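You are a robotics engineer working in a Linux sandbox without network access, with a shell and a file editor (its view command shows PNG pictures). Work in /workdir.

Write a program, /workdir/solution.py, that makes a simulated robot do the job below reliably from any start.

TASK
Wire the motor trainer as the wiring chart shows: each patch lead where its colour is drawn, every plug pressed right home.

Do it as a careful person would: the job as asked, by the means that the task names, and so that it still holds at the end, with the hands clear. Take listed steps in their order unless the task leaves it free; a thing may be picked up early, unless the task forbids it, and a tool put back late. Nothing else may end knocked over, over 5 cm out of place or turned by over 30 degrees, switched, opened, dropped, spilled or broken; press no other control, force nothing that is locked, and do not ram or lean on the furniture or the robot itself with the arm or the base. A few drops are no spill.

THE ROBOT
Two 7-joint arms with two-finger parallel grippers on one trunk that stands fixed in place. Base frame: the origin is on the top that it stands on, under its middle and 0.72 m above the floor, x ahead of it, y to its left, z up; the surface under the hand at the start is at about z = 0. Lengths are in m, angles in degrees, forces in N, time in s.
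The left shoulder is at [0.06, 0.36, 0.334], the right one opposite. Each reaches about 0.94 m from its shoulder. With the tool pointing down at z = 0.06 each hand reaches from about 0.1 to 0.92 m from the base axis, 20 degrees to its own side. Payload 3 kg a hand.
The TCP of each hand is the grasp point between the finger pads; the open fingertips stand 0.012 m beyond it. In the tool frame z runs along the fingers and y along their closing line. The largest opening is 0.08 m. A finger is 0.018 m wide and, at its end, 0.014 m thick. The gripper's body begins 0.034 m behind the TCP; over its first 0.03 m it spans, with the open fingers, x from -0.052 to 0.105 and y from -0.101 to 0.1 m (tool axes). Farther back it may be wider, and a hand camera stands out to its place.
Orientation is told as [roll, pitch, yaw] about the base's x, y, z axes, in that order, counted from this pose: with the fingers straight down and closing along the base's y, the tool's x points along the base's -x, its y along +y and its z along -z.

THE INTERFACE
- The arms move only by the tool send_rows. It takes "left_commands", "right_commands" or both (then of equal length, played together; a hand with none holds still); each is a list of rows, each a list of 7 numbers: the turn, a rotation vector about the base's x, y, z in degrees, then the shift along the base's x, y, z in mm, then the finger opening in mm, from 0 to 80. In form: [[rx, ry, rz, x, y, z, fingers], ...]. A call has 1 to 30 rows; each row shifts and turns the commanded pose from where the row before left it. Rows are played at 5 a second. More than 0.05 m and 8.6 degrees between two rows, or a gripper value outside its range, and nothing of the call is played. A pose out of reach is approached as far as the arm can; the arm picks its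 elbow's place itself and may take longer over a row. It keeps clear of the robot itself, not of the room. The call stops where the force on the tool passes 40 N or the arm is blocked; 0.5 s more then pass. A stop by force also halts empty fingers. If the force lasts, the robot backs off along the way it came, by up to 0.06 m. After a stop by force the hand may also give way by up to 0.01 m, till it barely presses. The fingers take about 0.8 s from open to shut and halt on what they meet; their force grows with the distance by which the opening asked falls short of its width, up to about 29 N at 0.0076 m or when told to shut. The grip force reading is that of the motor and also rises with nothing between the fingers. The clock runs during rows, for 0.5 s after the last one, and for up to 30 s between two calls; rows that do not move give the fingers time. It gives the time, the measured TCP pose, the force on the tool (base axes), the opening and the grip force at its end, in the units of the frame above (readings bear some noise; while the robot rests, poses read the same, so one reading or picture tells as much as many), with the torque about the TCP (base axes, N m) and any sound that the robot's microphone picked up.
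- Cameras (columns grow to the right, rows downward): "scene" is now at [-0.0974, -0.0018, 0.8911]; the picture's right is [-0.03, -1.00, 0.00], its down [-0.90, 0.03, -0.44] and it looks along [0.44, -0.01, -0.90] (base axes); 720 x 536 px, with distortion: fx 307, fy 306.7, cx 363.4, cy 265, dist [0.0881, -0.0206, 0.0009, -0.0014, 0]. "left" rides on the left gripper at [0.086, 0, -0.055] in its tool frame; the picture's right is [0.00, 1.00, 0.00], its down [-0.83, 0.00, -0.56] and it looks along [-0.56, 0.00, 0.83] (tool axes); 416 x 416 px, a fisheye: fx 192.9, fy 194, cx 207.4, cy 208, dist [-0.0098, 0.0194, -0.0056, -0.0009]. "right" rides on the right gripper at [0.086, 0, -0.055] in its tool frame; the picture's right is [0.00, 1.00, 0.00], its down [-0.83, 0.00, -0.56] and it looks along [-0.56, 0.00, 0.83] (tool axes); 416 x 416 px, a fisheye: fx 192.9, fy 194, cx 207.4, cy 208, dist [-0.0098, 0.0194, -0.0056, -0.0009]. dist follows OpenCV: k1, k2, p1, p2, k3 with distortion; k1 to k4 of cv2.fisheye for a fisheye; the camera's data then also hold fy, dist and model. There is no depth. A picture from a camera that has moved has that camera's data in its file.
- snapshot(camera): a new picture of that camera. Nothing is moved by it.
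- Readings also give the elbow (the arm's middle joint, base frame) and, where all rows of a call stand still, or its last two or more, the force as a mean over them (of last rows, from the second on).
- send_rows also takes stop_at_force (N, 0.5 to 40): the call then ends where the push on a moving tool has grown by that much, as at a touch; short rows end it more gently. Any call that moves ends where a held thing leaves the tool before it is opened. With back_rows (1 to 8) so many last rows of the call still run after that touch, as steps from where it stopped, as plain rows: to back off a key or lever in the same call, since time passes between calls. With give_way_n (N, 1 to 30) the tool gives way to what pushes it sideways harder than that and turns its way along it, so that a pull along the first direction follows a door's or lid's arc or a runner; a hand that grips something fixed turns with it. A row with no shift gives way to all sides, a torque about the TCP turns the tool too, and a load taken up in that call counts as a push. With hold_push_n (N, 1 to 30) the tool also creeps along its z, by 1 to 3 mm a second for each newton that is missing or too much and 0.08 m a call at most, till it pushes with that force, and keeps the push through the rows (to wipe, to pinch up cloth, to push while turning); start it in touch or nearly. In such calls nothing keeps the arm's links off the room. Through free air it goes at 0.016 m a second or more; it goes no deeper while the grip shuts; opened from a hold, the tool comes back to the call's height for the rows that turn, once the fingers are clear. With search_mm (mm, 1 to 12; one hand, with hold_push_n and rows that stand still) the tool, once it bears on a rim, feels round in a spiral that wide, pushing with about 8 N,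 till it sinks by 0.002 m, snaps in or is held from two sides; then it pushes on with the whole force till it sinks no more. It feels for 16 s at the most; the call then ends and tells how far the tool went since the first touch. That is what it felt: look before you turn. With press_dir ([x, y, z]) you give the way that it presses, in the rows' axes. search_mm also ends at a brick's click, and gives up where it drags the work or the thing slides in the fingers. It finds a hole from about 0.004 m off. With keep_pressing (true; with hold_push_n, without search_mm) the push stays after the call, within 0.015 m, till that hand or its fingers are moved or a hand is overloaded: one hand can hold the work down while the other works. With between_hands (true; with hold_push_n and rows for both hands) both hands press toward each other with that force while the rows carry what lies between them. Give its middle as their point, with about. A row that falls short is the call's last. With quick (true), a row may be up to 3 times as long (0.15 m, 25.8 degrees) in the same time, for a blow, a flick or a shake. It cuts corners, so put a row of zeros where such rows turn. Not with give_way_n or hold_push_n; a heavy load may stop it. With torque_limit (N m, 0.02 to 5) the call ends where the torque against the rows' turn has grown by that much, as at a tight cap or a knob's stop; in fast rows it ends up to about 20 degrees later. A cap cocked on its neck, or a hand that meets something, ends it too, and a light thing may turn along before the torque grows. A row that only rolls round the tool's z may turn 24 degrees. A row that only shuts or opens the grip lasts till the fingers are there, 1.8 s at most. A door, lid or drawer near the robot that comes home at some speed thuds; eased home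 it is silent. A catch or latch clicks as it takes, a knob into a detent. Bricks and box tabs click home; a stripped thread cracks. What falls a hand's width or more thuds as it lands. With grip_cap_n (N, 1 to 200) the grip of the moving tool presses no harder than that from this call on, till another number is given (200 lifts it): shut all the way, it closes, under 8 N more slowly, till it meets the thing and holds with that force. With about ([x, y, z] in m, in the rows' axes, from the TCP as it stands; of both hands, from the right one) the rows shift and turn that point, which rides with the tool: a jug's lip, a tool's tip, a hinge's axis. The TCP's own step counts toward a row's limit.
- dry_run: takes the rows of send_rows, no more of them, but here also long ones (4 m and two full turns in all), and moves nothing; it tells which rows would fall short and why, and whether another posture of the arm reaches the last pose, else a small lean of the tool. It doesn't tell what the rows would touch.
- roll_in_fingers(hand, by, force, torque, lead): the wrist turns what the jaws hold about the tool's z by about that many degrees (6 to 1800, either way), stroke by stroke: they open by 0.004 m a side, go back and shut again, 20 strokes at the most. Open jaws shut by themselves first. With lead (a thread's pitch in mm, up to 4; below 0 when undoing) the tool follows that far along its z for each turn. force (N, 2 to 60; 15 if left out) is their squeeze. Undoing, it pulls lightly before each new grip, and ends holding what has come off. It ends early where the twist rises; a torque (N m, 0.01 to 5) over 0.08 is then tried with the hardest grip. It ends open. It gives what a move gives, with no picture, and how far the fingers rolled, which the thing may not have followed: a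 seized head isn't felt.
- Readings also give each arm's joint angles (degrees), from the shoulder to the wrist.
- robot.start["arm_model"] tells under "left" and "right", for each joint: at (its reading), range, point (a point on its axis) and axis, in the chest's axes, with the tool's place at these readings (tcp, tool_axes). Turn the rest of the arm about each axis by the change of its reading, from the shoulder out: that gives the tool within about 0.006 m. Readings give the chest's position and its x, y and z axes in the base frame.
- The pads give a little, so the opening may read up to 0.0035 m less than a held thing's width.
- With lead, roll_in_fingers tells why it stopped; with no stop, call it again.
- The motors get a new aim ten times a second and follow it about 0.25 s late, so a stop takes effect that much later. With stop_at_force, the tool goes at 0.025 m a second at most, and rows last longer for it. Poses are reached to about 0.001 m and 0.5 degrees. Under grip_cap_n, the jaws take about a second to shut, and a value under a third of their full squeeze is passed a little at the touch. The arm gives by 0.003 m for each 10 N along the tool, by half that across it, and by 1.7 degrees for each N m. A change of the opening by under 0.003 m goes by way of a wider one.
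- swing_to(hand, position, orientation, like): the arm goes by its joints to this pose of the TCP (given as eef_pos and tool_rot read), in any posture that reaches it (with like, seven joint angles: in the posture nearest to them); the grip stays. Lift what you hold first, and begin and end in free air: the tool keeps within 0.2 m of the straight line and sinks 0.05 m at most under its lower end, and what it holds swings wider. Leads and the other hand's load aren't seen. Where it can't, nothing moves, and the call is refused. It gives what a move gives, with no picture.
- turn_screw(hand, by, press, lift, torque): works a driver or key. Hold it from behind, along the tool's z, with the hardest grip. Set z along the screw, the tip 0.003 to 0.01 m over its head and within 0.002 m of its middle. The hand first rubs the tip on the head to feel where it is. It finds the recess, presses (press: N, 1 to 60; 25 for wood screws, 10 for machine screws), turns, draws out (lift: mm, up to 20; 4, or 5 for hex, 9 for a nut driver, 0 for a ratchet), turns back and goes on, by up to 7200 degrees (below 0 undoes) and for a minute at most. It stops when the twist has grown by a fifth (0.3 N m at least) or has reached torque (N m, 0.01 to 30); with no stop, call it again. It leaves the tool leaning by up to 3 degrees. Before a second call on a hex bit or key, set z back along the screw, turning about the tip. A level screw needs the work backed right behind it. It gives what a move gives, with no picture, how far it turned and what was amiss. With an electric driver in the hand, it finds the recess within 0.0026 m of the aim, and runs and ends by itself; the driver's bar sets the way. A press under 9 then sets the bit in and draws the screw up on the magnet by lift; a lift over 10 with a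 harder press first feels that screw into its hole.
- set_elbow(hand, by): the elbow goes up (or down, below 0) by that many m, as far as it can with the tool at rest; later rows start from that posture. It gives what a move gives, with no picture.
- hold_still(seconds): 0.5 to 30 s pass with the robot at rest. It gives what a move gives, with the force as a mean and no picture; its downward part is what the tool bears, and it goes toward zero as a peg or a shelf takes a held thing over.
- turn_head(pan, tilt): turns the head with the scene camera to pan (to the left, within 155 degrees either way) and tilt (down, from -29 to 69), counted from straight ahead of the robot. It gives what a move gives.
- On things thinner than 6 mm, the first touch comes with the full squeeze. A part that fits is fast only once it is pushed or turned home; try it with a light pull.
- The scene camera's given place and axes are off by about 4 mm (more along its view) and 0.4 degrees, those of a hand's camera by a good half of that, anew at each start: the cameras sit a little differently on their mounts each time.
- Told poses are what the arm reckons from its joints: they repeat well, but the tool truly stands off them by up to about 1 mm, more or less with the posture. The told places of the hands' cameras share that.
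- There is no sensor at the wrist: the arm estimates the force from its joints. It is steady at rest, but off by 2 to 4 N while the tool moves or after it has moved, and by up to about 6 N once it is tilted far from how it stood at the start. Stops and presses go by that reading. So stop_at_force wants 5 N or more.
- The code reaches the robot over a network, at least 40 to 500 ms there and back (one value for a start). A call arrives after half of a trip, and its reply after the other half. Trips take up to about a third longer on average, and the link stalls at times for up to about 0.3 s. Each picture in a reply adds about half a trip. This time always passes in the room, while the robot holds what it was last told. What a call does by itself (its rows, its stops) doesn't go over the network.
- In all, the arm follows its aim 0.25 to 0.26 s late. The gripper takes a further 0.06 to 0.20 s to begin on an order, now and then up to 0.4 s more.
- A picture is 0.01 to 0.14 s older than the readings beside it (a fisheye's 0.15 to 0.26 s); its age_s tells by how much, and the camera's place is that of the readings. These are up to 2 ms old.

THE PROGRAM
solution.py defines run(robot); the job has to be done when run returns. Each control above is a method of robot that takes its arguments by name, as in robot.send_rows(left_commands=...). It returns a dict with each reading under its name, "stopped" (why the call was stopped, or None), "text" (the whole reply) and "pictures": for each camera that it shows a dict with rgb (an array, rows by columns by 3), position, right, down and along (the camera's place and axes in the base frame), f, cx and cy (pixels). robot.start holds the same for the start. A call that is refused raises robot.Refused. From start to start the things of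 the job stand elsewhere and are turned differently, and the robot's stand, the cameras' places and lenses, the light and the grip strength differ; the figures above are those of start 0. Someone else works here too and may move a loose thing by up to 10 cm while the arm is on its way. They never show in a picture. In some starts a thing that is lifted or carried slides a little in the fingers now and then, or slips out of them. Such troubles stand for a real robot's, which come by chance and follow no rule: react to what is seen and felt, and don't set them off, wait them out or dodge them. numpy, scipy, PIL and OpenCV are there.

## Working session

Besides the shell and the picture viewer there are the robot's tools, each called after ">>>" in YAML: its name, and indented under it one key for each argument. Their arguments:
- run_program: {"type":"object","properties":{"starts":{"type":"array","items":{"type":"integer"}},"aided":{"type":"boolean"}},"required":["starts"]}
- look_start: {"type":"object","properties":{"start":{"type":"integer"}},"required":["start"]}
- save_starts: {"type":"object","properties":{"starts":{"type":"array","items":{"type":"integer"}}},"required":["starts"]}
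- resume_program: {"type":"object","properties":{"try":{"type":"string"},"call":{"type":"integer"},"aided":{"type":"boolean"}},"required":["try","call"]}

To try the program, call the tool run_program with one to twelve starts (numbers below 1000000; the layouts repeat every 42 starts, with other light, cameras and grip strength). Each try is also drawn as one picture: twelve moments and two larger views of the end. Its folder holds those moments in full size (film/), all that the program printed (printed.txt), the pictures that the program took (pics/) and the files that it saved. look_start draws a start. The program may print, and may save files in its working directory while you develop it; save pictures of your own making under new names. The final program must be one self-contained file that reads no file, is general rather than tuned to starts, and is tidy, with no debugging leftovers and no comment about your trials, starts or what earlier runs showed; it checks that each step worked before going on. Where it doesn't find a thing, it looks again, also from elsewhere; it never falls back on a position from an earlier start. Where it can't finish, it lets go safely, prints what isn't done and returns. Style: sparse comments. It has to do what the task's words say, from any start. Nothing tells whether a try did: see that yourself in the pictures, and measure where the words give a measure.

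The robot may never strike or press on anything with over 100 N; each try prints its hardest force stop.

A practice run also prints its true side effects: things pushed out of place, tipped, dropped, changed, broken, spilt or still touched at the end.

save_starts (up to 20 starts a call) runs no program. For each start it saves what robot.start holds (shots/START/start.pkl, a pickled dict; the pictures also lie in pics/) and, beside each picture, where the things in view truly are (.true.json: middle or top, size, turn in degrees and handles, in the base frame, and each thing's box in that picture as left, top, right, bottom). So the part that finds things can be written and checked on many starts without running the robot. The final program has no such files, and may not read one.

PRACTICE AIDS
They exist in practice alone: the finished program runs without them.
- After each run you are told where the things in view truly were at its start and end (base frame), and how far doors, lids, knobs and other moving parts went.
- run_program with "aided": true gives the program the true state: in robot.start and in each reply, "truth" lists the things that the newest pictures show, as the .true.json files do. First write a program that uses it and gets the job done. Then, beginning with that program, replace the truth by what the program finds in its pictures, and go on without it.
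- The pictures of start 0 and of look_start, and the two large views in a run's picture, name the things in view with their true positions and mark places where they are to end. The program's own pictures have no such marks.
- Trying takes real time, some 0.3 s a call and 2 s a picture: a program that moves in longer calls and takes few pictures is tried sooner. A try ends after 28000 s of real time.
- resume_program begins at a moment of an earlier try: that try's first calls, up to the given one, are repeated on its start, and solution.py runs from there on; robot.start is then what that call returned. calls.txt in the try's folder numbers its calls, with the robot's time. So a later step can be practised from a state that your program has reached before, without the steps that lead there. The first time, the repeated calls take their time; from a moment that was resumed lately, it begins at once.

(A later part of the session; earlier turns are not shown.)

```bash
cd /workdir && cat src/c_motion.py
```

```text
class Mover:
    """Plans and plays the arms' moves and keeps the latest readings."""

    def __init__(self, robot):
        self.robot = robot
        self.now = robot.start
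        self.arms = {h: Arm(robot.start, h) for h in HANDS}
        self.room = Room([arm.points[0] for arm in self.arms.values()])
        self.opening = {h: min(self.gap(h), 0.079) for h in HANDS}
        self.aim = {h: self.pose(h) for h in HANDS}
        self.barred = {h: [] for h in HANDS}
        self.jolted = False
        self.rng = np.random.default_rng(0)

    def pose(self, hand):
        return np.array(self.now[hand + "_eef_pos"]), from_rpy(self.now[hand + "_tool_rot"])

    def joints(self, hand):
        return np.radians(self.now[hand + "_joint angles"])

    def gap(self, hand):
        return self.now[hand + "_finger_gap"]

    def force(self, hand):
        return np.array(self.now.get(hand + "_mean force", self.now[hand + "_ft_force"]))

    def take_in(self, reply):
        self.now = reply
        self.jolted |= any("heard" in line and "pop" in line for line in reply["text"].splitlines())

    def clearance(self, hand, Q, gap=None, other=None, meeting=False, skip=None):
        """Free space round the arm at postures Q. The fingers count with 1 cm more than they have."""
        gap = self.opening[hand] if gap is None else gap
        P, r = self.arms[hand].spheres(Q, gap)
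        d = np.minimum(self.room.distance(P[:, :-2], skip), P[:, :-2, 2]) - r[:-2]
        d[:, :N_HAND] += 0.01 * FINGERS
        d[:, N_HAND:] -= 0.008
        d = np.minimum(d, self.room.reserve(P[:, :-2]) - r[:-2])
        own = norm(P[:, :N_HAND + 2, None] - P[:, None, -4:]) - r[:N_HAND + 2, None] - r[-4:] - 0.008
        free = np.minimum(d.min(1), own.min((1, 2)))
        for marks in self.barred[hand]:
            free = np.where(norm(P[:, MARKS] - marks).max(1) < 0.018, np.minimum(free, 0), free)
        if other is False:
            return free
        other = self.joints(OTHER[hand]) if other is None else other
        P2, r2 = self.arms[OTHER[hand]].spheres(np.atleast_2d(other), self.opening[OTHER[hand]])
        square = (P * P).sum(2)[:, :, None] + (P2 * P2).sum(2)[:, None] - 2 * P @ np.swapaxes(P2, 1, 2)
        between = np.sqrt(np.abs(square)) - r[:, None] - r2 - 0.016
        if meeting:
            between[:, :N_HAND, :N_HAND] = 1
        return np.minimum(free, between.min((1, 2)))

    def postures(self, hand, poses, near=None, **around):
        """The best posture for each pose, with its cost (infinite where there is none)."""
        arm = self.arms[hand]
        near = self.joints(hand) if near is None else near
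        seeds = np.vstack([near, arm.seeds])
        n, k = len(poses), len(seeds)
        p = np.repeat([pose[0] for pose in poses], k, 0)
        R = np.repeat([pose[1] for pose in poses], k, 0)
        Q, margin = arm.ik(p, R, np.tile(seeds, (n, 1)))
        cost = np.full(n * k, np.inf)
        ok = np.flatnonzero((margin > 3) & (np.abs(Q[:, 2]) < 1.7))
        if len(ok):
            free = self.clearance(hand, Q[ok], **around)
            ease = arm.awkwardness(Q[ok]) + 0.15 * norm(Q[ok] - near) + np.maximum(0.02 - free, 0) * 60
            cost[ok] = np.where(free > 0.003, ease, np.inf)
        best = cost.reshape(n, k).argmin(1) + k * np.arange(n)
        return Q[best], cost[best]

    def follow(self, hand, q, p, R):
        """The posture that a short straight move from q to (p, R) ends in, or None."""
        Q, margin = self.arms[hand].ik(p[None], R[None], q[None], steps=10, relax=False)
        return Q[0] if margin[0] > 2 and np.abs(Q[0] - q).max() < 1.3 else None

    def trace(self, hand, q, poses):
        """The postures that straight moves from q lead to, pose after pose, or None."""
        path = [q]
        for pose in poses:
            path.append(self.follow(hand, path[-1], *pose))
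            if path[-1] is None:
                return None

    def lead_in(self, hand, poses, near, **around):
        """A posture at the first pose from which straight moves lead freely through the others, or None."""
        (q,), (cost,) = self.postures(hand, poses[:1], near, **around)
        path = self.trace(hand, q, poses[1:]) if np.isfinite(cost) else None
        return q if path is not None and self.clearance(hand, path, **around).min() > 0.003 else None

    def way_is_free(self, hand, by, **around):
        """Whether the arm can make a straight move without coming nearer to things than is safe."""
        p, R = self.aim[hand]
        path = self.trace(hand, self.joints(hand), [(p + t * by, R) for t in (0.3, 0.6, 1)])
        if path is None:
            return False
        free = self.clearance(hand, path, **around)
        return free.min() > min(free[0] - 0.002, 0.008)

    def rise(self, hand, height, gently=False):
        """Goes up to a height, or as near to it as the arm can. A cramped arm stretches out on the way."""
        p = self.aim[hand][0]
        outward = unit(unit((p - self.arms[hand].points[1]) * [1, 1, 0]) + X)
        for up, out in product(np.arange(height - p[2], 0.005, -0.04), (0, 0.25, 0.5)):
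            by = up * (Z + out * outward)
            if self.way_is_free(hand, by):
                return self.ease(hand, by) if gently else self.shift(hand, by, step=0.03)

    def route(self, hand, goal, floor=0.0, anchor=None, reach=CORD, **around):
        """Postures to swing through, keeping the TCP over `floor` and within `reach` of `anchor`."""
        arm, start = self.arms[hand], self.joints(hand)
        t = np.linspace(0, 1, 13)[:, None]
        fade = np.clip(1 - 3 * t[:, 0], 0, 1)
        lack = 0.015 - np.minimum(self.clearance(hand, np.array([start, goal]), **around) - 0.004, 0.015)
        ends = arm.fk(np.array([start, goal]))[0]
        low = np.minimum(ends[:, 2] - 0.005, floor)
        far = None if anchor is None else np.maximum(norm(ends - anchor) + 0.003, reach).max()

        def passable(A, B, first=False, last=False):
            A, B = np.broadcast_arrays(np.atleast_2d(A), np.atleast_2d(B))
            Q = A[:, None] * (1 - t) + B[:, None] * t
            tcp = arm.fk(Q.reshape(-1, 7))[0].reshape(len(A), len(t), 3)
            straight = tcp[:, :1] * (1 - t) + tcp[:, -1:] * t
            lowest = np.minimum(low[0] if first else floor, low[1] if last else floor)
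            ok = tcp[..., 2].min(1) >= np.maximum(lowest, straight[..., 2].min(1) - 0.04)
            ok &= norm(tcp - straight).max(1) < 0.17
            if self.room.filled:
                funnels = ends[:, 2] - 0.005 + np.maximum(norm((tcp[:, :, None] - ends)[..., :2]) - 0.04, 0)
                among_cords = tcp[..., 2] < np.minimum(funnels.min(2), max(floor, 0.115))
                ok &= ~(among_cords & (self.room.trainer_distance(tcp * [1, 1, 0]) < 0.08)).any(1)
            if far is not None:
                ok &= norm(tcp - anchor).max(1) <= far
            if ok.any():
                free = self.clearance(hand, Q[ok].reshape(-1, 7), **around).reshape(-1, len(t))
                ok[ok] = (free >= 0.015 - first * fade * lack[0] - last * fade[::-1] * lack[1]).all(1)
            return ok

        if passable(start, goal, True, True)[0]:
            return [goal]
        for spread in (0.04, 0.08, 0.12, 0.04, 0.16, 0.2):
            share = np.clip(self.rng.uniform(-0.15, 1.15, (70, 1)), 0, 1)
            Q = start * (1 - share) + goal * share
            p = ends[0] * (1 - share) + ends[1] * share
            p = p + self.rng.normal(size=p.shape) * spread * 0.6 + Z * spread * (1 if far is None else 0.3)
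            p[::2, 2] = np.maximum(p[::2, 2], floor + 0.025)
            vias, margin = arm.ik(p, arm.fk(Q)[1], Q, steps=12, relax=False)
            vias = vias[margin > 5]
            if not len(vias):
                continue
            A, B = vias[passable(start, vias, first=True)], vias[passable(vias, goal, last=True)]
            hop = norm(A[:, None] - B)
            length = norm(A - start)[:, None] + hop + (hop > 0) + norm(B - goal)
            i, j = np.unravel_index(np.argsort(length, None)[:60], length.shape)
            for k in np.flatnonzero(passable(A[i], B[j]))[:1] if len(i) else ():
                return [A[i[k]], goal] if hop[i[k], j[k]] == 0 else [A[i[k]], B[j[k]], goal]
        return None

    def hop(self, hand, q):
        """Swings to a posture. Where the robot declines, the hand is led along the same way by rows."""
        start = self.joints(hand)
        points, tools = self.arms[hand].fk(start + np.linspace(0.2, 1, 5)[:, None] * (q - start))[:2]
        angles = Rotation.from_matrix(tools[-1] @ DOWN).as_euler("xyz", degrees=True)
        try:
            self.take_in(self.robot.swing_to(hand=hand, position=points[-1].tolist(), orientation=angles.tolist(),
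                                             like=np.degrees(q).tolist()))
        except self.robot.Refused:
            for p, R in zip(points, tools):
                self.line(hand, p, R)
        self.aim[hand] = (points[-1], tools[-1])
        self.check_arrival(hand)

    def swing(self, hand, goal, **limits):
        path = self.route(hand, goal, **limits) or self.route(hand, goal, **limits)
        if path is None:
            raise Trouble(f"no free way for the {hand} arm")
        for q in path:
            self.hop(hand, q)

    def check_arrival(self, hand, slack=0.006):
        """A pose that the arm did not reach is kept out of later plans."""
        (p, R), (aim_p, aim_R) = self.pose(hand), self.aim[hand]
        if self.now["stopped"] or norm(p - aim_p) > slack or angle_between(R, aim_R) > 3:
            self.aim[hand] = (p, R)
            self.jolted |= bool(self.now["stopped"])
            self.barred[hand].append(aim_p + hand_spheres(0)[MARKS, :3] @ aim_R.T)
            raise Trouble(f"the {hand} arm did not get where it was sent")

    def send(self, hand, rows, **options):
        rows = [[float(v) for v in row] for row in rows]
        try:
            self.take_in(self.robot.send_rows(**{hand + "_commands": rows}, **options))
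        except self.robot.Refused as refusal:
            raise Trouble(str(refusal))
        self.opening[hand] = rows[-1][6] / 1000
        return self.now["stopped"]

    def play(self, hand, poses, gap, step, rest=0, **options):
        """Moves straight from pose to pose without stopping at them."""
        rows, gap = [], 1000 * (self.opening[hand] if gap is None else gap)
        for (p0, R0), (p, R) in zip([self.aim[hand], *poses], poses):
            spin = Rotation.from_matrix(R @ R0.T).as_rotvec(degrees=True)
            n = int(np.ceil(max(norm(p - p0) / step, norm(spin) / 7, 1)))
            rows += [[*spin / n, *(p - p0) * 1000 / n, gap]] * n
        rows += [[0] * 6 + [gap]] * rest
        for i in range(0, len(rows), 30):
            if self.send(hand, rows[i:i + 30], **options):
                break
        self.aim[hand] = poses[-1]

    def line(self, hand, p, R=None, gap=None, step=0.025, **options):
        """Moves straight. With a force stop among the options, tells whether it touched."""
        p0, R = self.aim[hand][0], self.aim[hand][1] if R is None else R
        self.play(hand, [(p, R)], gap, step, **options)
        if "stop_at_force" in options and self.now["stopped"]:
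            way = unit(p - p0)
            self.aim[hand] = (p0 + way * ((self.pose(hand)[0] - p0) @ way), R)
            return True
        self.check_arrival(hand, 0.012 if "stop_at_force" in options else 0.006)
        return False

    def through(self, hand, poses, step):
        self.play(hand, poses, None, step)
        self.check_arrival(hand)

    def shift(self, hand, by, **options):
        return self.line(hand, self.aim[hand][0] + by, **options)

    def ease(self, hand, by):
        """Draws an empty hand away slowly. If a cord holds it back, the fingers open as far as there is room."""
        if self.shift(hand, by, stop_at_force=14):
            self.aim[hand], self.jolted = self.pose(hand), True
            roomy = [gap for gap in (0.079, 0.05, 0.035) if self.clearance(hand, self.joints(hand)[None], gap)[0] > 0.004]
            self.grip(hand, max(roomy + [self.opening[hand]]))
            raise Trouble(f"something holds the {hand} hand back")

    def settle(self, hand):
        self.send(hand, [[0] * 6 + [1000 * self.opening[hand]]])

    def grip(self, hand, gap, **options):
        self.send(hand, [[0] * 6 + [1000 * gap]] * 2, **options)
        return self.gap(hand)
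```

```bash
cd /workdir && sed -n 1,450p src/d_task.py
```

```text
PARKED = np.radians([25, -20, -90, 103, -18, 82, 0])
HOLD = 0.021
CELL = 0.0015
Grasp = namedtuple("Grasp", "cost hand q p R gap down plug")


def holding(held, face, pin, side):
    """The tool pose that puts a held plug at (face, pin), with the fingers closing along `side`."""
    R = frame(pin, side) @ frame(held.pin, Y).T
    return face - R @ held.face, R


def moved(plug, p, R):
    return Plug(p + R @ plug.face, R @ plug.pin, plug.score)


def relative(plug, p, R):
    return Plug((plug.face - p) @ R, plug.pin @ R, plug.score)


def finger_corners(gap):
    return np.array([(x, s * y, 0.012) for x in (-0.009, 0.009) for s in (-1, 1) for y in (gap / 2, gap / 2 + 0.014)])


UPRIGHT = Plug(HOLD * Z, Z)


class Job(Mover):
    def __init__(self, robot):
        super().__init__(robot)
        self.cameras = {name: Camera() for name in ("scene", *HANDS)}
        self.wiring = {}
        self.trainer_for = {}
        self.loose = {colour: [] for colour in COLOURS}
        self.ground = flat_grid(np.arange(0.04, 0.62, CELL), np.arange(-0.44, 0.52, CELL), 0.003)
        self.strewn = {colour: np.zeros(self.ground.shape[:2], bool) for colour in COLOURS}
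        self.views = []
        self.held = {}
        self.width = {}
        self.missed = []
        self.tries = dict.fromkeys(COLOURS, 0)

    # Looking

    def view_of(self, picture, name):
        arms = [self.arms[h].spheres(self.joints(h)[None], self.gap(h)) for h in HANDS]
        robot = np.concatenate([centres[0] for centres, _ in arms]), np.concatenate([radii for _, radii in arms])
        return View(picture, self.cameras[name], robot).survey(self.room)

    def look(self, name):
        return self.view_of(self.robot.snapshot(camera=name)["pictures"][name], name)

    def parked(self, hand):
        return norm(self.pose(hand)[0] - self.arms[hand].fk(PARKED[None])[0][0]) < 0.02

    def park(self, hand):
        if not self.parked(hand):
            self.swing(hand, PARKED, floor=0.2)

    def look_from(self, hand, q):
        self.park(OTHER[hand])
        self.swing(hand, q, floor=0.17)
        self.settle(hand)
        return self.look(hand)

    def viewpoint(self, target, away=0.24, along=-Z, earlier=()):
        """A hand and a posture from which its camera sees the target well, and not as it was seen before."""
        poses, costs = [], []
        for _ in range(300):
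            sight = unit(along + np.r_[self.rng.normal(size=2) * 0.35, 0])
            R = frame(sight, heading(self.rng.uniform(0, 360))) @ turn(Y, self.rng.uniform(0, 28))
            eye = target - away * sight
            while self.room.trainer_distance(eye - R @ EYE) < (0.09 if self.room.filled else 0.04):
                eye -= 0.01 * sight
            if self.room.distance(target + np.linspace(0.2, 1, 10)[:, None] * (eye - target)).min() > 0.003:
                repeat = max([0] + [1 - norm(unit(target - view.position) - sight) / 0.5 for view in earlier])
                poses.append((eye - R @ EYE, R))
                costs.append(8 * (1 - sight @ unit(along)) + 2 * (1 + R[2, 2]) + 0.4 * R[0, 0] + 3 * repeat
                             + 20 * (norm(eye - target) - away))
        order = np.argsort(costs)
        for batch in (order[:10], order[10:40], order[40:120]):
            best = (np.inf, None, None)
            for hand in HANDS if len(batch) else ():
                Q, cost = self.postures(hand, [poses[i] for i in batch], other=PARKED)
                cost += np.array(costs)[batch] + 0.5 * self.parked(hand)
                if cost.min() < best[0]:
                    best = (cost.min(), hand, Q[cost.argmin()])
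            if best[1]:
                return best[1:]
        raise Trouble("no place to look from")

    def study(self):
        """Finds the trainer and the chart, reads the chart and measures the cameras on the sockets."""
        room = self.room
        view = self.view_of(self.robot.start["pictures"]["scene"], "scene")
        for head in (None, None, (0, 60), (10, 52), (-10, 66)):
            room.trainer = find_trainer(view)
            if room.trainer is not None:
                learn_white(view, room)
            room.chart = find_chart(view)
            if self.parked("left") and room.trainer is not None and room.chart is not None:
                self.wiring = read_chart(view.survey(room), room.chart)
                if self.wiring:
                    break
            for hand in HANDS:
                if room.chart is None:
                    self.shift(hand, Z * max(0.36 - self.pose(hand)[0][2], 0))
                self.park(hand)
            if head:
                self.now = self.robot.turn_head(pan=head[0], tilt=head[1])
            view = self.look("scene")
        else:
            raise Trouble("the trainer or its chart could not be made out")
        for hand in HANDS:
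            self.measure_camera(hand)
        room.trainer = np.mean(list(self.trainer_for.values()), 0)
        self.ground[room.trainer_distance(self.ground) < 0, 2] += SOCKET_TOP
        for side in (1, -1):
            self.views = self.views[-1:]
            self.survey(room.on_trainer((-0.06, 0.23 * side), 0), away=0.27)
            for colour in COLOURS:
                if len(self.loose[colour]) < 2:
                    self.loose[colour] += self.search(colour, self.loose[colour])

    def measure_camera(self, hand):
        side = 1 if hand == "left" else -1
        views = []
        for yaw, pitch, height in ((0, 20, 0.17), (-60 * side, 20, 0.15), (0, 0, 0.15), (80 * side, 20, 0.15),
                                   (30, 10, 0.2), (-30, 10, 0.2), (0, 25, 0.14)):
            poses = []
            for change in (0, 15, -15, 30, -30):
                R = turn(Z, self.room.trainer[2] + yaw + change) @ turn(Y, pitch) @ DOWN
                for back in (0.01 + 0.002 * (20 - pitch), -0.02):
                    poses.append((self.room.on_trainer((0, 0), height) - back * unit(R[:, 0] * [1, 1, 0]), R))
            Q, cost = self.postures(hand, poses, other=PARKED)
            cost += 0.15 * np.arange(len(poses))
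            if np.isfinite(cost.min()):
                views.append(self.look_from(hand, Q[cost.argmin()]))
            if len(views) >= 4:
                seen = find_trainer(views[0])
                pose = calibrate(views, self.room.trainer if seen is None else seen)
                if pose is not None:
                    self.room.trainer = self.trainer_for[hand] = pose
                    learn_white(views[0], self.room)
                    self.views = [views[0].survey(self.room)]
                    return
        raise Trouble(f"the {hand} camera does not show the sockets")

    def survey(self, target, **options):
        view = self.look_from(*self.viewpoint(target, earlier=self.views, **options))
        self.views = self.views[-2:] + [view]
        self.note_cords(view)

    def note_cords(self, view):
        """Marks where each colour lies. Black cannot be told from the trainer's print and dark sides."""
        near = norm(self.ground - view.position) < 0.36
        near[near] = view.sees(self.ground[near], 0.004)
        for colour in COLOURS:
            marks = np.zeros(near.shape, np.uint8)
            marks[near] = view.read(view.likeness(colour), self.ground[near]) > (0.1 if colour == "black" else -0.3)
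            if colour == "black":
                marks[self.room.trainer_distance(self.ground) < 0.012] = 0
            _, parts, stats, _ = cv2.connectedComponentsWithStats(marks)
            lead = stats[:, cv2.CC_STAT_AREA] > (70 if colour == "black" else 8)
            lead[parts[cv2.distanceTransform(marks, cv2.DIST_L2, 3) > 7]] = False
            self.strewn[colour][near] = (lead[parts] & (marks > 0))[near]

    def inspect(self):
        """Looks at the sockets from three sides and notes which hold their plugs. Returns those that stand proud."""
        views, proud = [], set()
        for along in ((0.25, -0.75, -1), (0.7, 0, -1), (0.25, 0.75, -1)):
            with suppress(Trouble):
                place = self.viewpoint(self.room.on_trainer((0, 0)), 0.24, np.array(along), views)
                views.append(self.look_from(*place))
        heights, self.jolted = np.arange(0, 0.014, 0.001), False
        for colour, names in self.wiring.items():
            for name in names:
                socket = self.room.socket(name)
                clues = [(v, v.likeness(colour)) for v in views if unit(v.position - socket)[2] < 0.93]
                if clues:
                    total, most = plug_evidence(clues, socket + heights[:, None] * Z, np.tile(-Z, (len(heights), 1)))
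                    fit = total / (most + 0.2)
                    note(name, colour, round(fit.max(), 2), fit.argmax(), round(most[0], 2))
                    if fit.max() < -0.1:
                        self.room.filled.pop(name, None)
                    elif fit.max() > 0.25:
                        self.room.filled[name] = colour
                        if fit.max() > fit[:4].max() + 0.06:
                            proud.add(name)
        self.views = views
        return proud

    def seated(self, colour):
        return [name for name in self.wiring[colour] if name in self.room.filled]

    def cord_length(self, colour):
        return max(CORD, 2.25 * norm(np.subtract(*(SOCKETS[name] for name in self.wiring[colour]))))

    def hanging(self, colour):
        """The height at which a lead is carried with its other plug hanging clear of everything."""
        return self.cord_length(colour) + 0.17

    def search(self, colour, known=()):
        seated = [Plug(self.room.socket(name), -Z) for name in self.seated(colour)]
        known = [*known, *seated]

        def within(P):
            away = self.room.trainer_distance(P)
            ok = (self.room.in_trainer_frame(P)[:, 1] > -0.44) & (away < np.where(P[:, 2] < 0.03, 0.45, 0.09))
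            for plug in known:
                ok &= norm(P - plug.middle) < self.cord_length(colour) + 0.06
            return ok

        return find_plugs(self.views, colour, self.room, within, 2 - len(known), known)

    def locate(self, colour):
        """Looks for a lead's loose plugs, first where they were last seen and then all round."""
        seated = self.seated(colour)
        places = [self.room.on_trainer(xy, z) for xy, z in (
            ((-0.03, 0.22), 0), ((-0.03, -0.22), 0), ((0, 0), 0.04), ((-0.17, 0), 0), ((0.08, 0.2), 0),
            ((0.08, -0.2), 0), ((-0.12, 0.35), 0), ((-0.1, -0.33), 0))]
        marks = self.ground[self.strewn[colour]]
        if self.loose[colour]:
            last = np.mean([plug.middle for plug in self.loose[colour]], 0) * [1, 1, 0]
        else:
            last = np.median(marks, 0) if len(marks) else places[0]
        if seated:
            socket = self.room.socket(seated[0]) * [1, 1, 0]
            last = socket + unit(last - socket) * min(norm(last - socket), 0.85 * self.cord_length(colour))
        found = []
        for target in [last, last] + sorted(places, key=lambda place: norm(place - last)):
            if found:
                target = found[0].middle
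            try:
                self.survey(target)
            except Trouble:
                continue
            before, found = found, self.search(colour)
            if any(norm(a.middle - b.middle) < 0.015 for a, b in product(found, before)):
                break
        self.loose[colour] = found
        return found

    def lies_on(self, upper, lower):
        """Looks closely at where two leads meet, if they do. The lower one shows in more pieces."""
        near = cv2.dilate(self.strewn[lower].astype(np.uint8), np.ones((7, 7), np.uint8)) > 0
        contact = self.ground[near & self.strewn[upper]]
        if len(contact) > 2:
            with suppress(Trouble):
                middle = contact[norm(contact - contact.mean(0)).argmin()]
                view = self.look_from(*self.viewpoint(middle, away=0.14))
                note("CROSS", upper, pieces_by(view, upper, lower), lower, pieces_by(view, lower, upper))
                return pieces_by(view, lower, upper) > pieces_by(view, upper, lower)
        return False

    # Picking up

    def grasp_poses(self, colour, plug, towing):
        """Ways to take a plug from the side that leave room for the fingers, with their costs."""
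        u = plug.pin
        if not towing and u[2] < -0.4 and min(plug.at(PIN)[2], self.room.trainer_distance(plug.at(PIN))) < 0.012:
            return []
        downward = frame(u, -Z if abs(u[2]) < 0.97 else X)[:, 0]
        rolls = [0] if plug.at(0.01)[2] < 0.009 else [0, 15, -15, 35, -35, 60, -60, 90, -90]
        if towing:
            styles = list(product((1, -1), (0, -12, -24, -36, 12, 24, 36, 48)))
        else:
            styles = [(1, lean) for lean in (0, -10, -20, -32, 6, 12, 20)] + [(-1, lean) for lean in (-8, -18, -32)]
        rows = []
        for roll, (way, lean), bite in product(rolls, styles, (0.007, 0.0054, 0.0044, 0.0036, 0.003)):
            down = turn(u, roll) @ downward
            c, s = np.cos(np.radians(lean)), np.sin(np.radians(lean))
            R = frame(c * down + s * u, way * u)
            lowest = plug.face + (bite - 0.012 * c - 0.009 * abs(s)) * down
            spots = [(0.003 + 0.009 * c - 0.012 * s + (bite + RADIUS) * max(s / c, 0), (0.022, 0.015, 0.01))]
            spots += [(along - 0.009 * s, (0.024, 0.017)) for along in (-0.006, -0.02) if towing]
            cost = abs(lean) / 25 + abs(roll) / 60 + (0.007 - bite) * 100 + (0 if towing or way > 0 else 0.5)
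            rows += [(cost + (gaps[0] - gap) * 50 + 0.4 * (towing and along > 0), lowest + along * u, R, gap, down)
                     for along, gaps in spots for gap in gaps]
        others = [other.at(np.arange(0.012, -0.03, -0.004)) for plugs in self.loose.values() for other in plugs
                  if 0.006 < norm(other.middle - plug.middle) < 0.1]
        others = np.concatenate(others + [np.full((1, 3), 9.0)])
        cords = self.ground[np.any([self.strewn[c] & (c != colour and not self.seated(c)) for c in COLOURS], 0)]
        cords = cords[norm(cords - plug.face) < 0.06]
        shapes = {gap: (hand_spheres(gap)[FINGERS], finger_corners(gap)) for gap in {row[3] for row in rows}}
        cost, p, R, gap = (np.array([row[i] for row in rows]) for i in range(4))
        balls, corners = (np.array([shapes[g][i] for g in gap]) for i in range(2))
        P, tips = (p[:, None] + a[..., :3] @ np.swapaxes(R, 1, 2) for a in (balls, corners))
        floor = np.minimum(tips[..., 2], self.room.trainer_distance(tips)).min(1)
        free = (self.room.distance(P) - balls[..., 3]).min(1)
        beside = (norm(P[:, :, None] - others).min(2) - balls[..., 3] - RADIUS).min(1)
        local = np.abs((cords - p[:, None]) @ R)
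        caught = ((local[..., 0] < 0.01) & (local[..., 1] < gap[:, None] / 2 + 0.014) & (local[..., 2] < 0.014)).sum(1)
        cost += np.maximum(0.003 - beside, 0) * 200 + 2 * ramp(caught, 2, 12)
        for point in self.missed:
            cost += 2.5 * (norm(p - point) < 0.009)
        cost[(floor < 0.0007) | (free < 0.0012) | (beside < -0.001)] = np.inf
        best = {}
        for i in np.argsort(cost)[:np.isfinite(cost).sum()]:
            best.setdefault(R[i].tobytes(), (cost[i], *rows[i][1:]))
        return list(best.values())

    def plan_grasp(self, colour, plug, hands, towing=False):
        options = self.grasp_poses(colour, plug, towing)[:24]
        best = None
        for hand in hands if options else ():
            Q, costs = self.postures(hand, [o[1:3] for o in options], gap=0.022, other=PARKED)
            costs += [o[0] for o in options]
            for i in np.argsort(costs)[:np.isfinite(costs).sum()]:
                _, p, R, gap, down = options[i]
                q = self.follow(hand, Q[i], p - 0.06 * down, R)
                if q is not None and self.clearance(hand, q[None], gap, PARKED)[0] > 0.003:
                    if best is None or costs[i] < best.cost:
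                        best = Grasp(costs[i], hand, q, p, R, gap, down, plug)
                    break
        return best

    def aim_at(self, colour, grasp, towing):
        """Takes a last look from just above the plug and corrects the grasp."""
        hand = grasp.hand
        for _ in range(3):
            self.go_above(grasp)
            self.settle(hand)
            view = self.look(hand)
            clues = [(v, v.likeness(colour)) for v in self.views[-2:] + [view]]
            plug = fit_plug(clues, grasp.plug, self.room)
            total, most = plug_evidence(clues[-1:], plug.face[None], plug.pin[None])
            if total[0] < (0.3 if colour == "black" else 0.45) * max(most[0], 0.5):
                self.views = [view]
                self.loose[colour] = self.search(colour)
                if not self.loose[colour]:
                    raise Trouble(f"the {colour} plug is not where it was")
                plug = min(self.loose[colour], key=lambda p: norm(p.face - grasp.plug.face))
            self.loose[colour] = [p for p in self.loose[colour] if norm(p.middle - plug.middle) > 0.01] + [plug]
            before, grasp = grasp, self.plan_grasp(colour, plug, [hand], towing)
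            if grasp is None:
                self.missed.append(before.p)
                raise Trouble(f"no room to take the {colour} plug")
            if norm(grasp.p - before.p) < 0.015 and np.abs(grasp.q - before.q)[3:].max() < 0.5:
                return grasp
        self.go_above(grasp)
        return grasp

    def go_above(self, grasp):
        self.park(OTHER[grasp.hand])
        if abs(self.opening[grasp.hand] - grasp.gap) > 0.001:
            self.grip(grasp.hand, grasp.gap)
        self.swing(grasp.hand, grasp.q, floor=0.17)

    def pick(self, colour, grasp, height, by_cord=False):
        hand, plug = grasp.hand, grasp.plug
        self.views = []
        self.missed.append(grasp.p)
        self.line(hand, grasp.p - 0.022 * grasp.down, grasp.R, grasp.gap)
        if self.line(hand, grasp.p, stop_at_force=7):
            if norm(self.pose(hand)[0] - grasp.p) > 0.0037:
                raise Trouble(f"the fingers met something beside the {colour} plug")
            self.shift(hand, -0.0004 * grasp.down)
        width = self.width[hand] = self.grip(hand, 0)
        held = relative(plug, *self.pose(hand))
        by_pin = held.face @ held.pin < -0.005
        least, most = (0.001, 0.0052) if by_cord else (0.0022, 0.0052) if by_pin else (0.008, 0.0135)
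        if not least < width < most:
            raise Trouble(f"the {colour} plug was missed")
        self.missed.pop()
        self.loose[colour] = [other for other in self.loose[colour] if other is not plug]
        self.held[hand] = Plug(held.face * [1, 0, 1], unit(held.pin * [1, 0, 1]))
        self.shift(hand, -0.04 * grasp.down)
        self.rise(hand, height)
        self.check_hold(hand)

    def drag_by_cord(self, colour):
        """Draws a lead whose plugs cannot be taken to a better place, by the cord next to one of them."""
        marks = self.ground[self.strewn[colour]]
        target = np.median(marks, 0) if len(marks) > 60 else self.room.on_trainer((0, 0))
        self.views = []
        for _ in range(3):
            self.survey(target, away=0.22)
        grasps = [self.plan_grasp(colour, piece, HANDS) for piece in find_cord(self.views, colour, self.room, self.rng)]
        if not any(grasps):
            raise Trouble(f"the {colour} lead cannot be taken anywhere")
        ends = np.array([plug.face for plug in self.loose[colour]] or [target])
        grasp = min(filter(None, grasps), key=lambda grasp: grasp.cost + 20 * norm(ends - grasp.p).min())
        self.go_above(grasp)
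        self.pick(colour, grasp, 0.14, by_cord=True)
        held, end = self.held[grasp.hand], (ends[norm(ends - grasp.p).argmin()] - grasp.p) @ grasp.R
        way = np.sign(end @ held.pin) * held.pin
        self.held[grasp.hand] = Plug(held.at(0.012) + min(norm(end), 0.08) * way, way)
        self.loose[colour] = []
        self.put_down(colour, grasp.hand)

    def check_hold(self, hand):
        if self.gap(hand) < 0.001:
            del self.held[hand]
            raise Trouble("a plug slipped out of the fingers")
        if abs(self.gap(hand) - self.width[hand]) > 0.002:
            raise Trouble("a plug slid in the fingers")

    # Laying down

    def tether(self, colour):
        """The point that the far end of the cord is tied to, and how far from it a hand may go."""
        if self.seated(colour):
            return dict(anchor=self.room.socket(self.seated(colour)[0]) + 0.045 * Z,
                        reach=self.cord_length(colour) - 0.04)
        return {}

    def good_places(self, colour, places, ahead=0.03):
        """Of pairs of a cost and a lying plug, yields the plugs that are clear of things and easy to take."""
        cords = np.any([self.strewn[c] for c in COLOURS if c != colour], 0)
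        free = cv2.distanceTransform((~cords).astype(np.uint8), cv2.DIST_L2, 3) * CELL
        ranked = []
        for cost, plug in places:
            P = plug.at(np.arange(ahead, -0.05, -0.01))
            if (P[:, :2] > (0.12, -0.41)).all() and (P[:, :2] < (0.55, 0.45)).all() and self.room.distance(P).min() > 0.03:
                i, j = np.round((P - self.ground[0, 0])[:, :2] / CELL).astype(int).T
                ranked.append((cost + 3 * ramp(free[i, j], 0.035, 0.005).mean(), plug))
        ranked = sorted(ranked, key=lambda pair: pair[0])
        for first in range(0, 100, 20):
            grasps = [(cost, self.plan_grasp(colour, plug, HANDS)) for cost, plug in ranked[first:first + 20]]
            rated = [(cost + grasp.cost, grasp.plug) for cost, grasp in grasps if grasp]
            yield from (plug for _, plug in sorted(rated, key=lambda pair: pair[0]))

    def put_down(self, colour, hand):
        """Lays the held plug where it is easy to take by its pin."""
        held, tether = self.held[hand], self.tether(colour)
        here = moved(held, *self.pose(hand))
        root = tether["anchor"] if tether else self.loose[colour][0].at(-BODY) if self.loose[colour] else here.at(-0.15)
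        places = []
        for _ in range(500):
            way = heading(self.rng.uniform(0, 360))
            away = self.rng.uniform(0.1, self.cord_length(colour) - (0.06 if tether else -0.12))
            face, bend = root * [1, 1, 0] + away * way + RADIUS * Z, self.rng.uniform(-60, 60)
            plug = Plug(face, turn(Z, bend) @ way)
            cramped = ramp(norm((face - self.arms[hand].points[1])[:2]), 0.38, 0.28)
            across = not tether and self.room.trainer_distance(np.linspace(here.face * [1, 1, 0], face, 8)).min() < 0
            effort = 4 * norm(face - here.face) + (bend / 60) ** 2 + 0.3 * norm(plug.pin - here.pin)
            places.append((effort + cramped + across, plug))
        for place in self.good_places(colour, places):
            side = np.cross(Z, place.pin)
            poses = [holding(held, place.face, turn(side, dip) @ place.pin, sign * side)
                     for dip in sorted(range(-90, 91, 15), key=abs) for sign in (1, -1)]
            p, R = next((pose for pose in poses if pose[1][2, 2] < -0.8), min(poses, key=lambda pose: pose[1][2, 2]))
            ends = np.r_[finger_corners(0.02), held.at(np.array([PIN, 0, -BODY]))] @ R.T + p
            p = p + Z * (0.002 - (ends[:, 2] - np.r_[[0] * 8, 0.002, RADIUS, RADIUS]).min())
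            (q,), (cost,) = self.postures(hand, [(p, R)], gap=0.02, other=PARKED)
            height = max(self.pose(hand)[0][2] * (not tether), 0.12)
            descent = [(p + t * (height - p[2]) * Z, R) for t in (1, 0.75, 0.5, 0.25, 0)]
```

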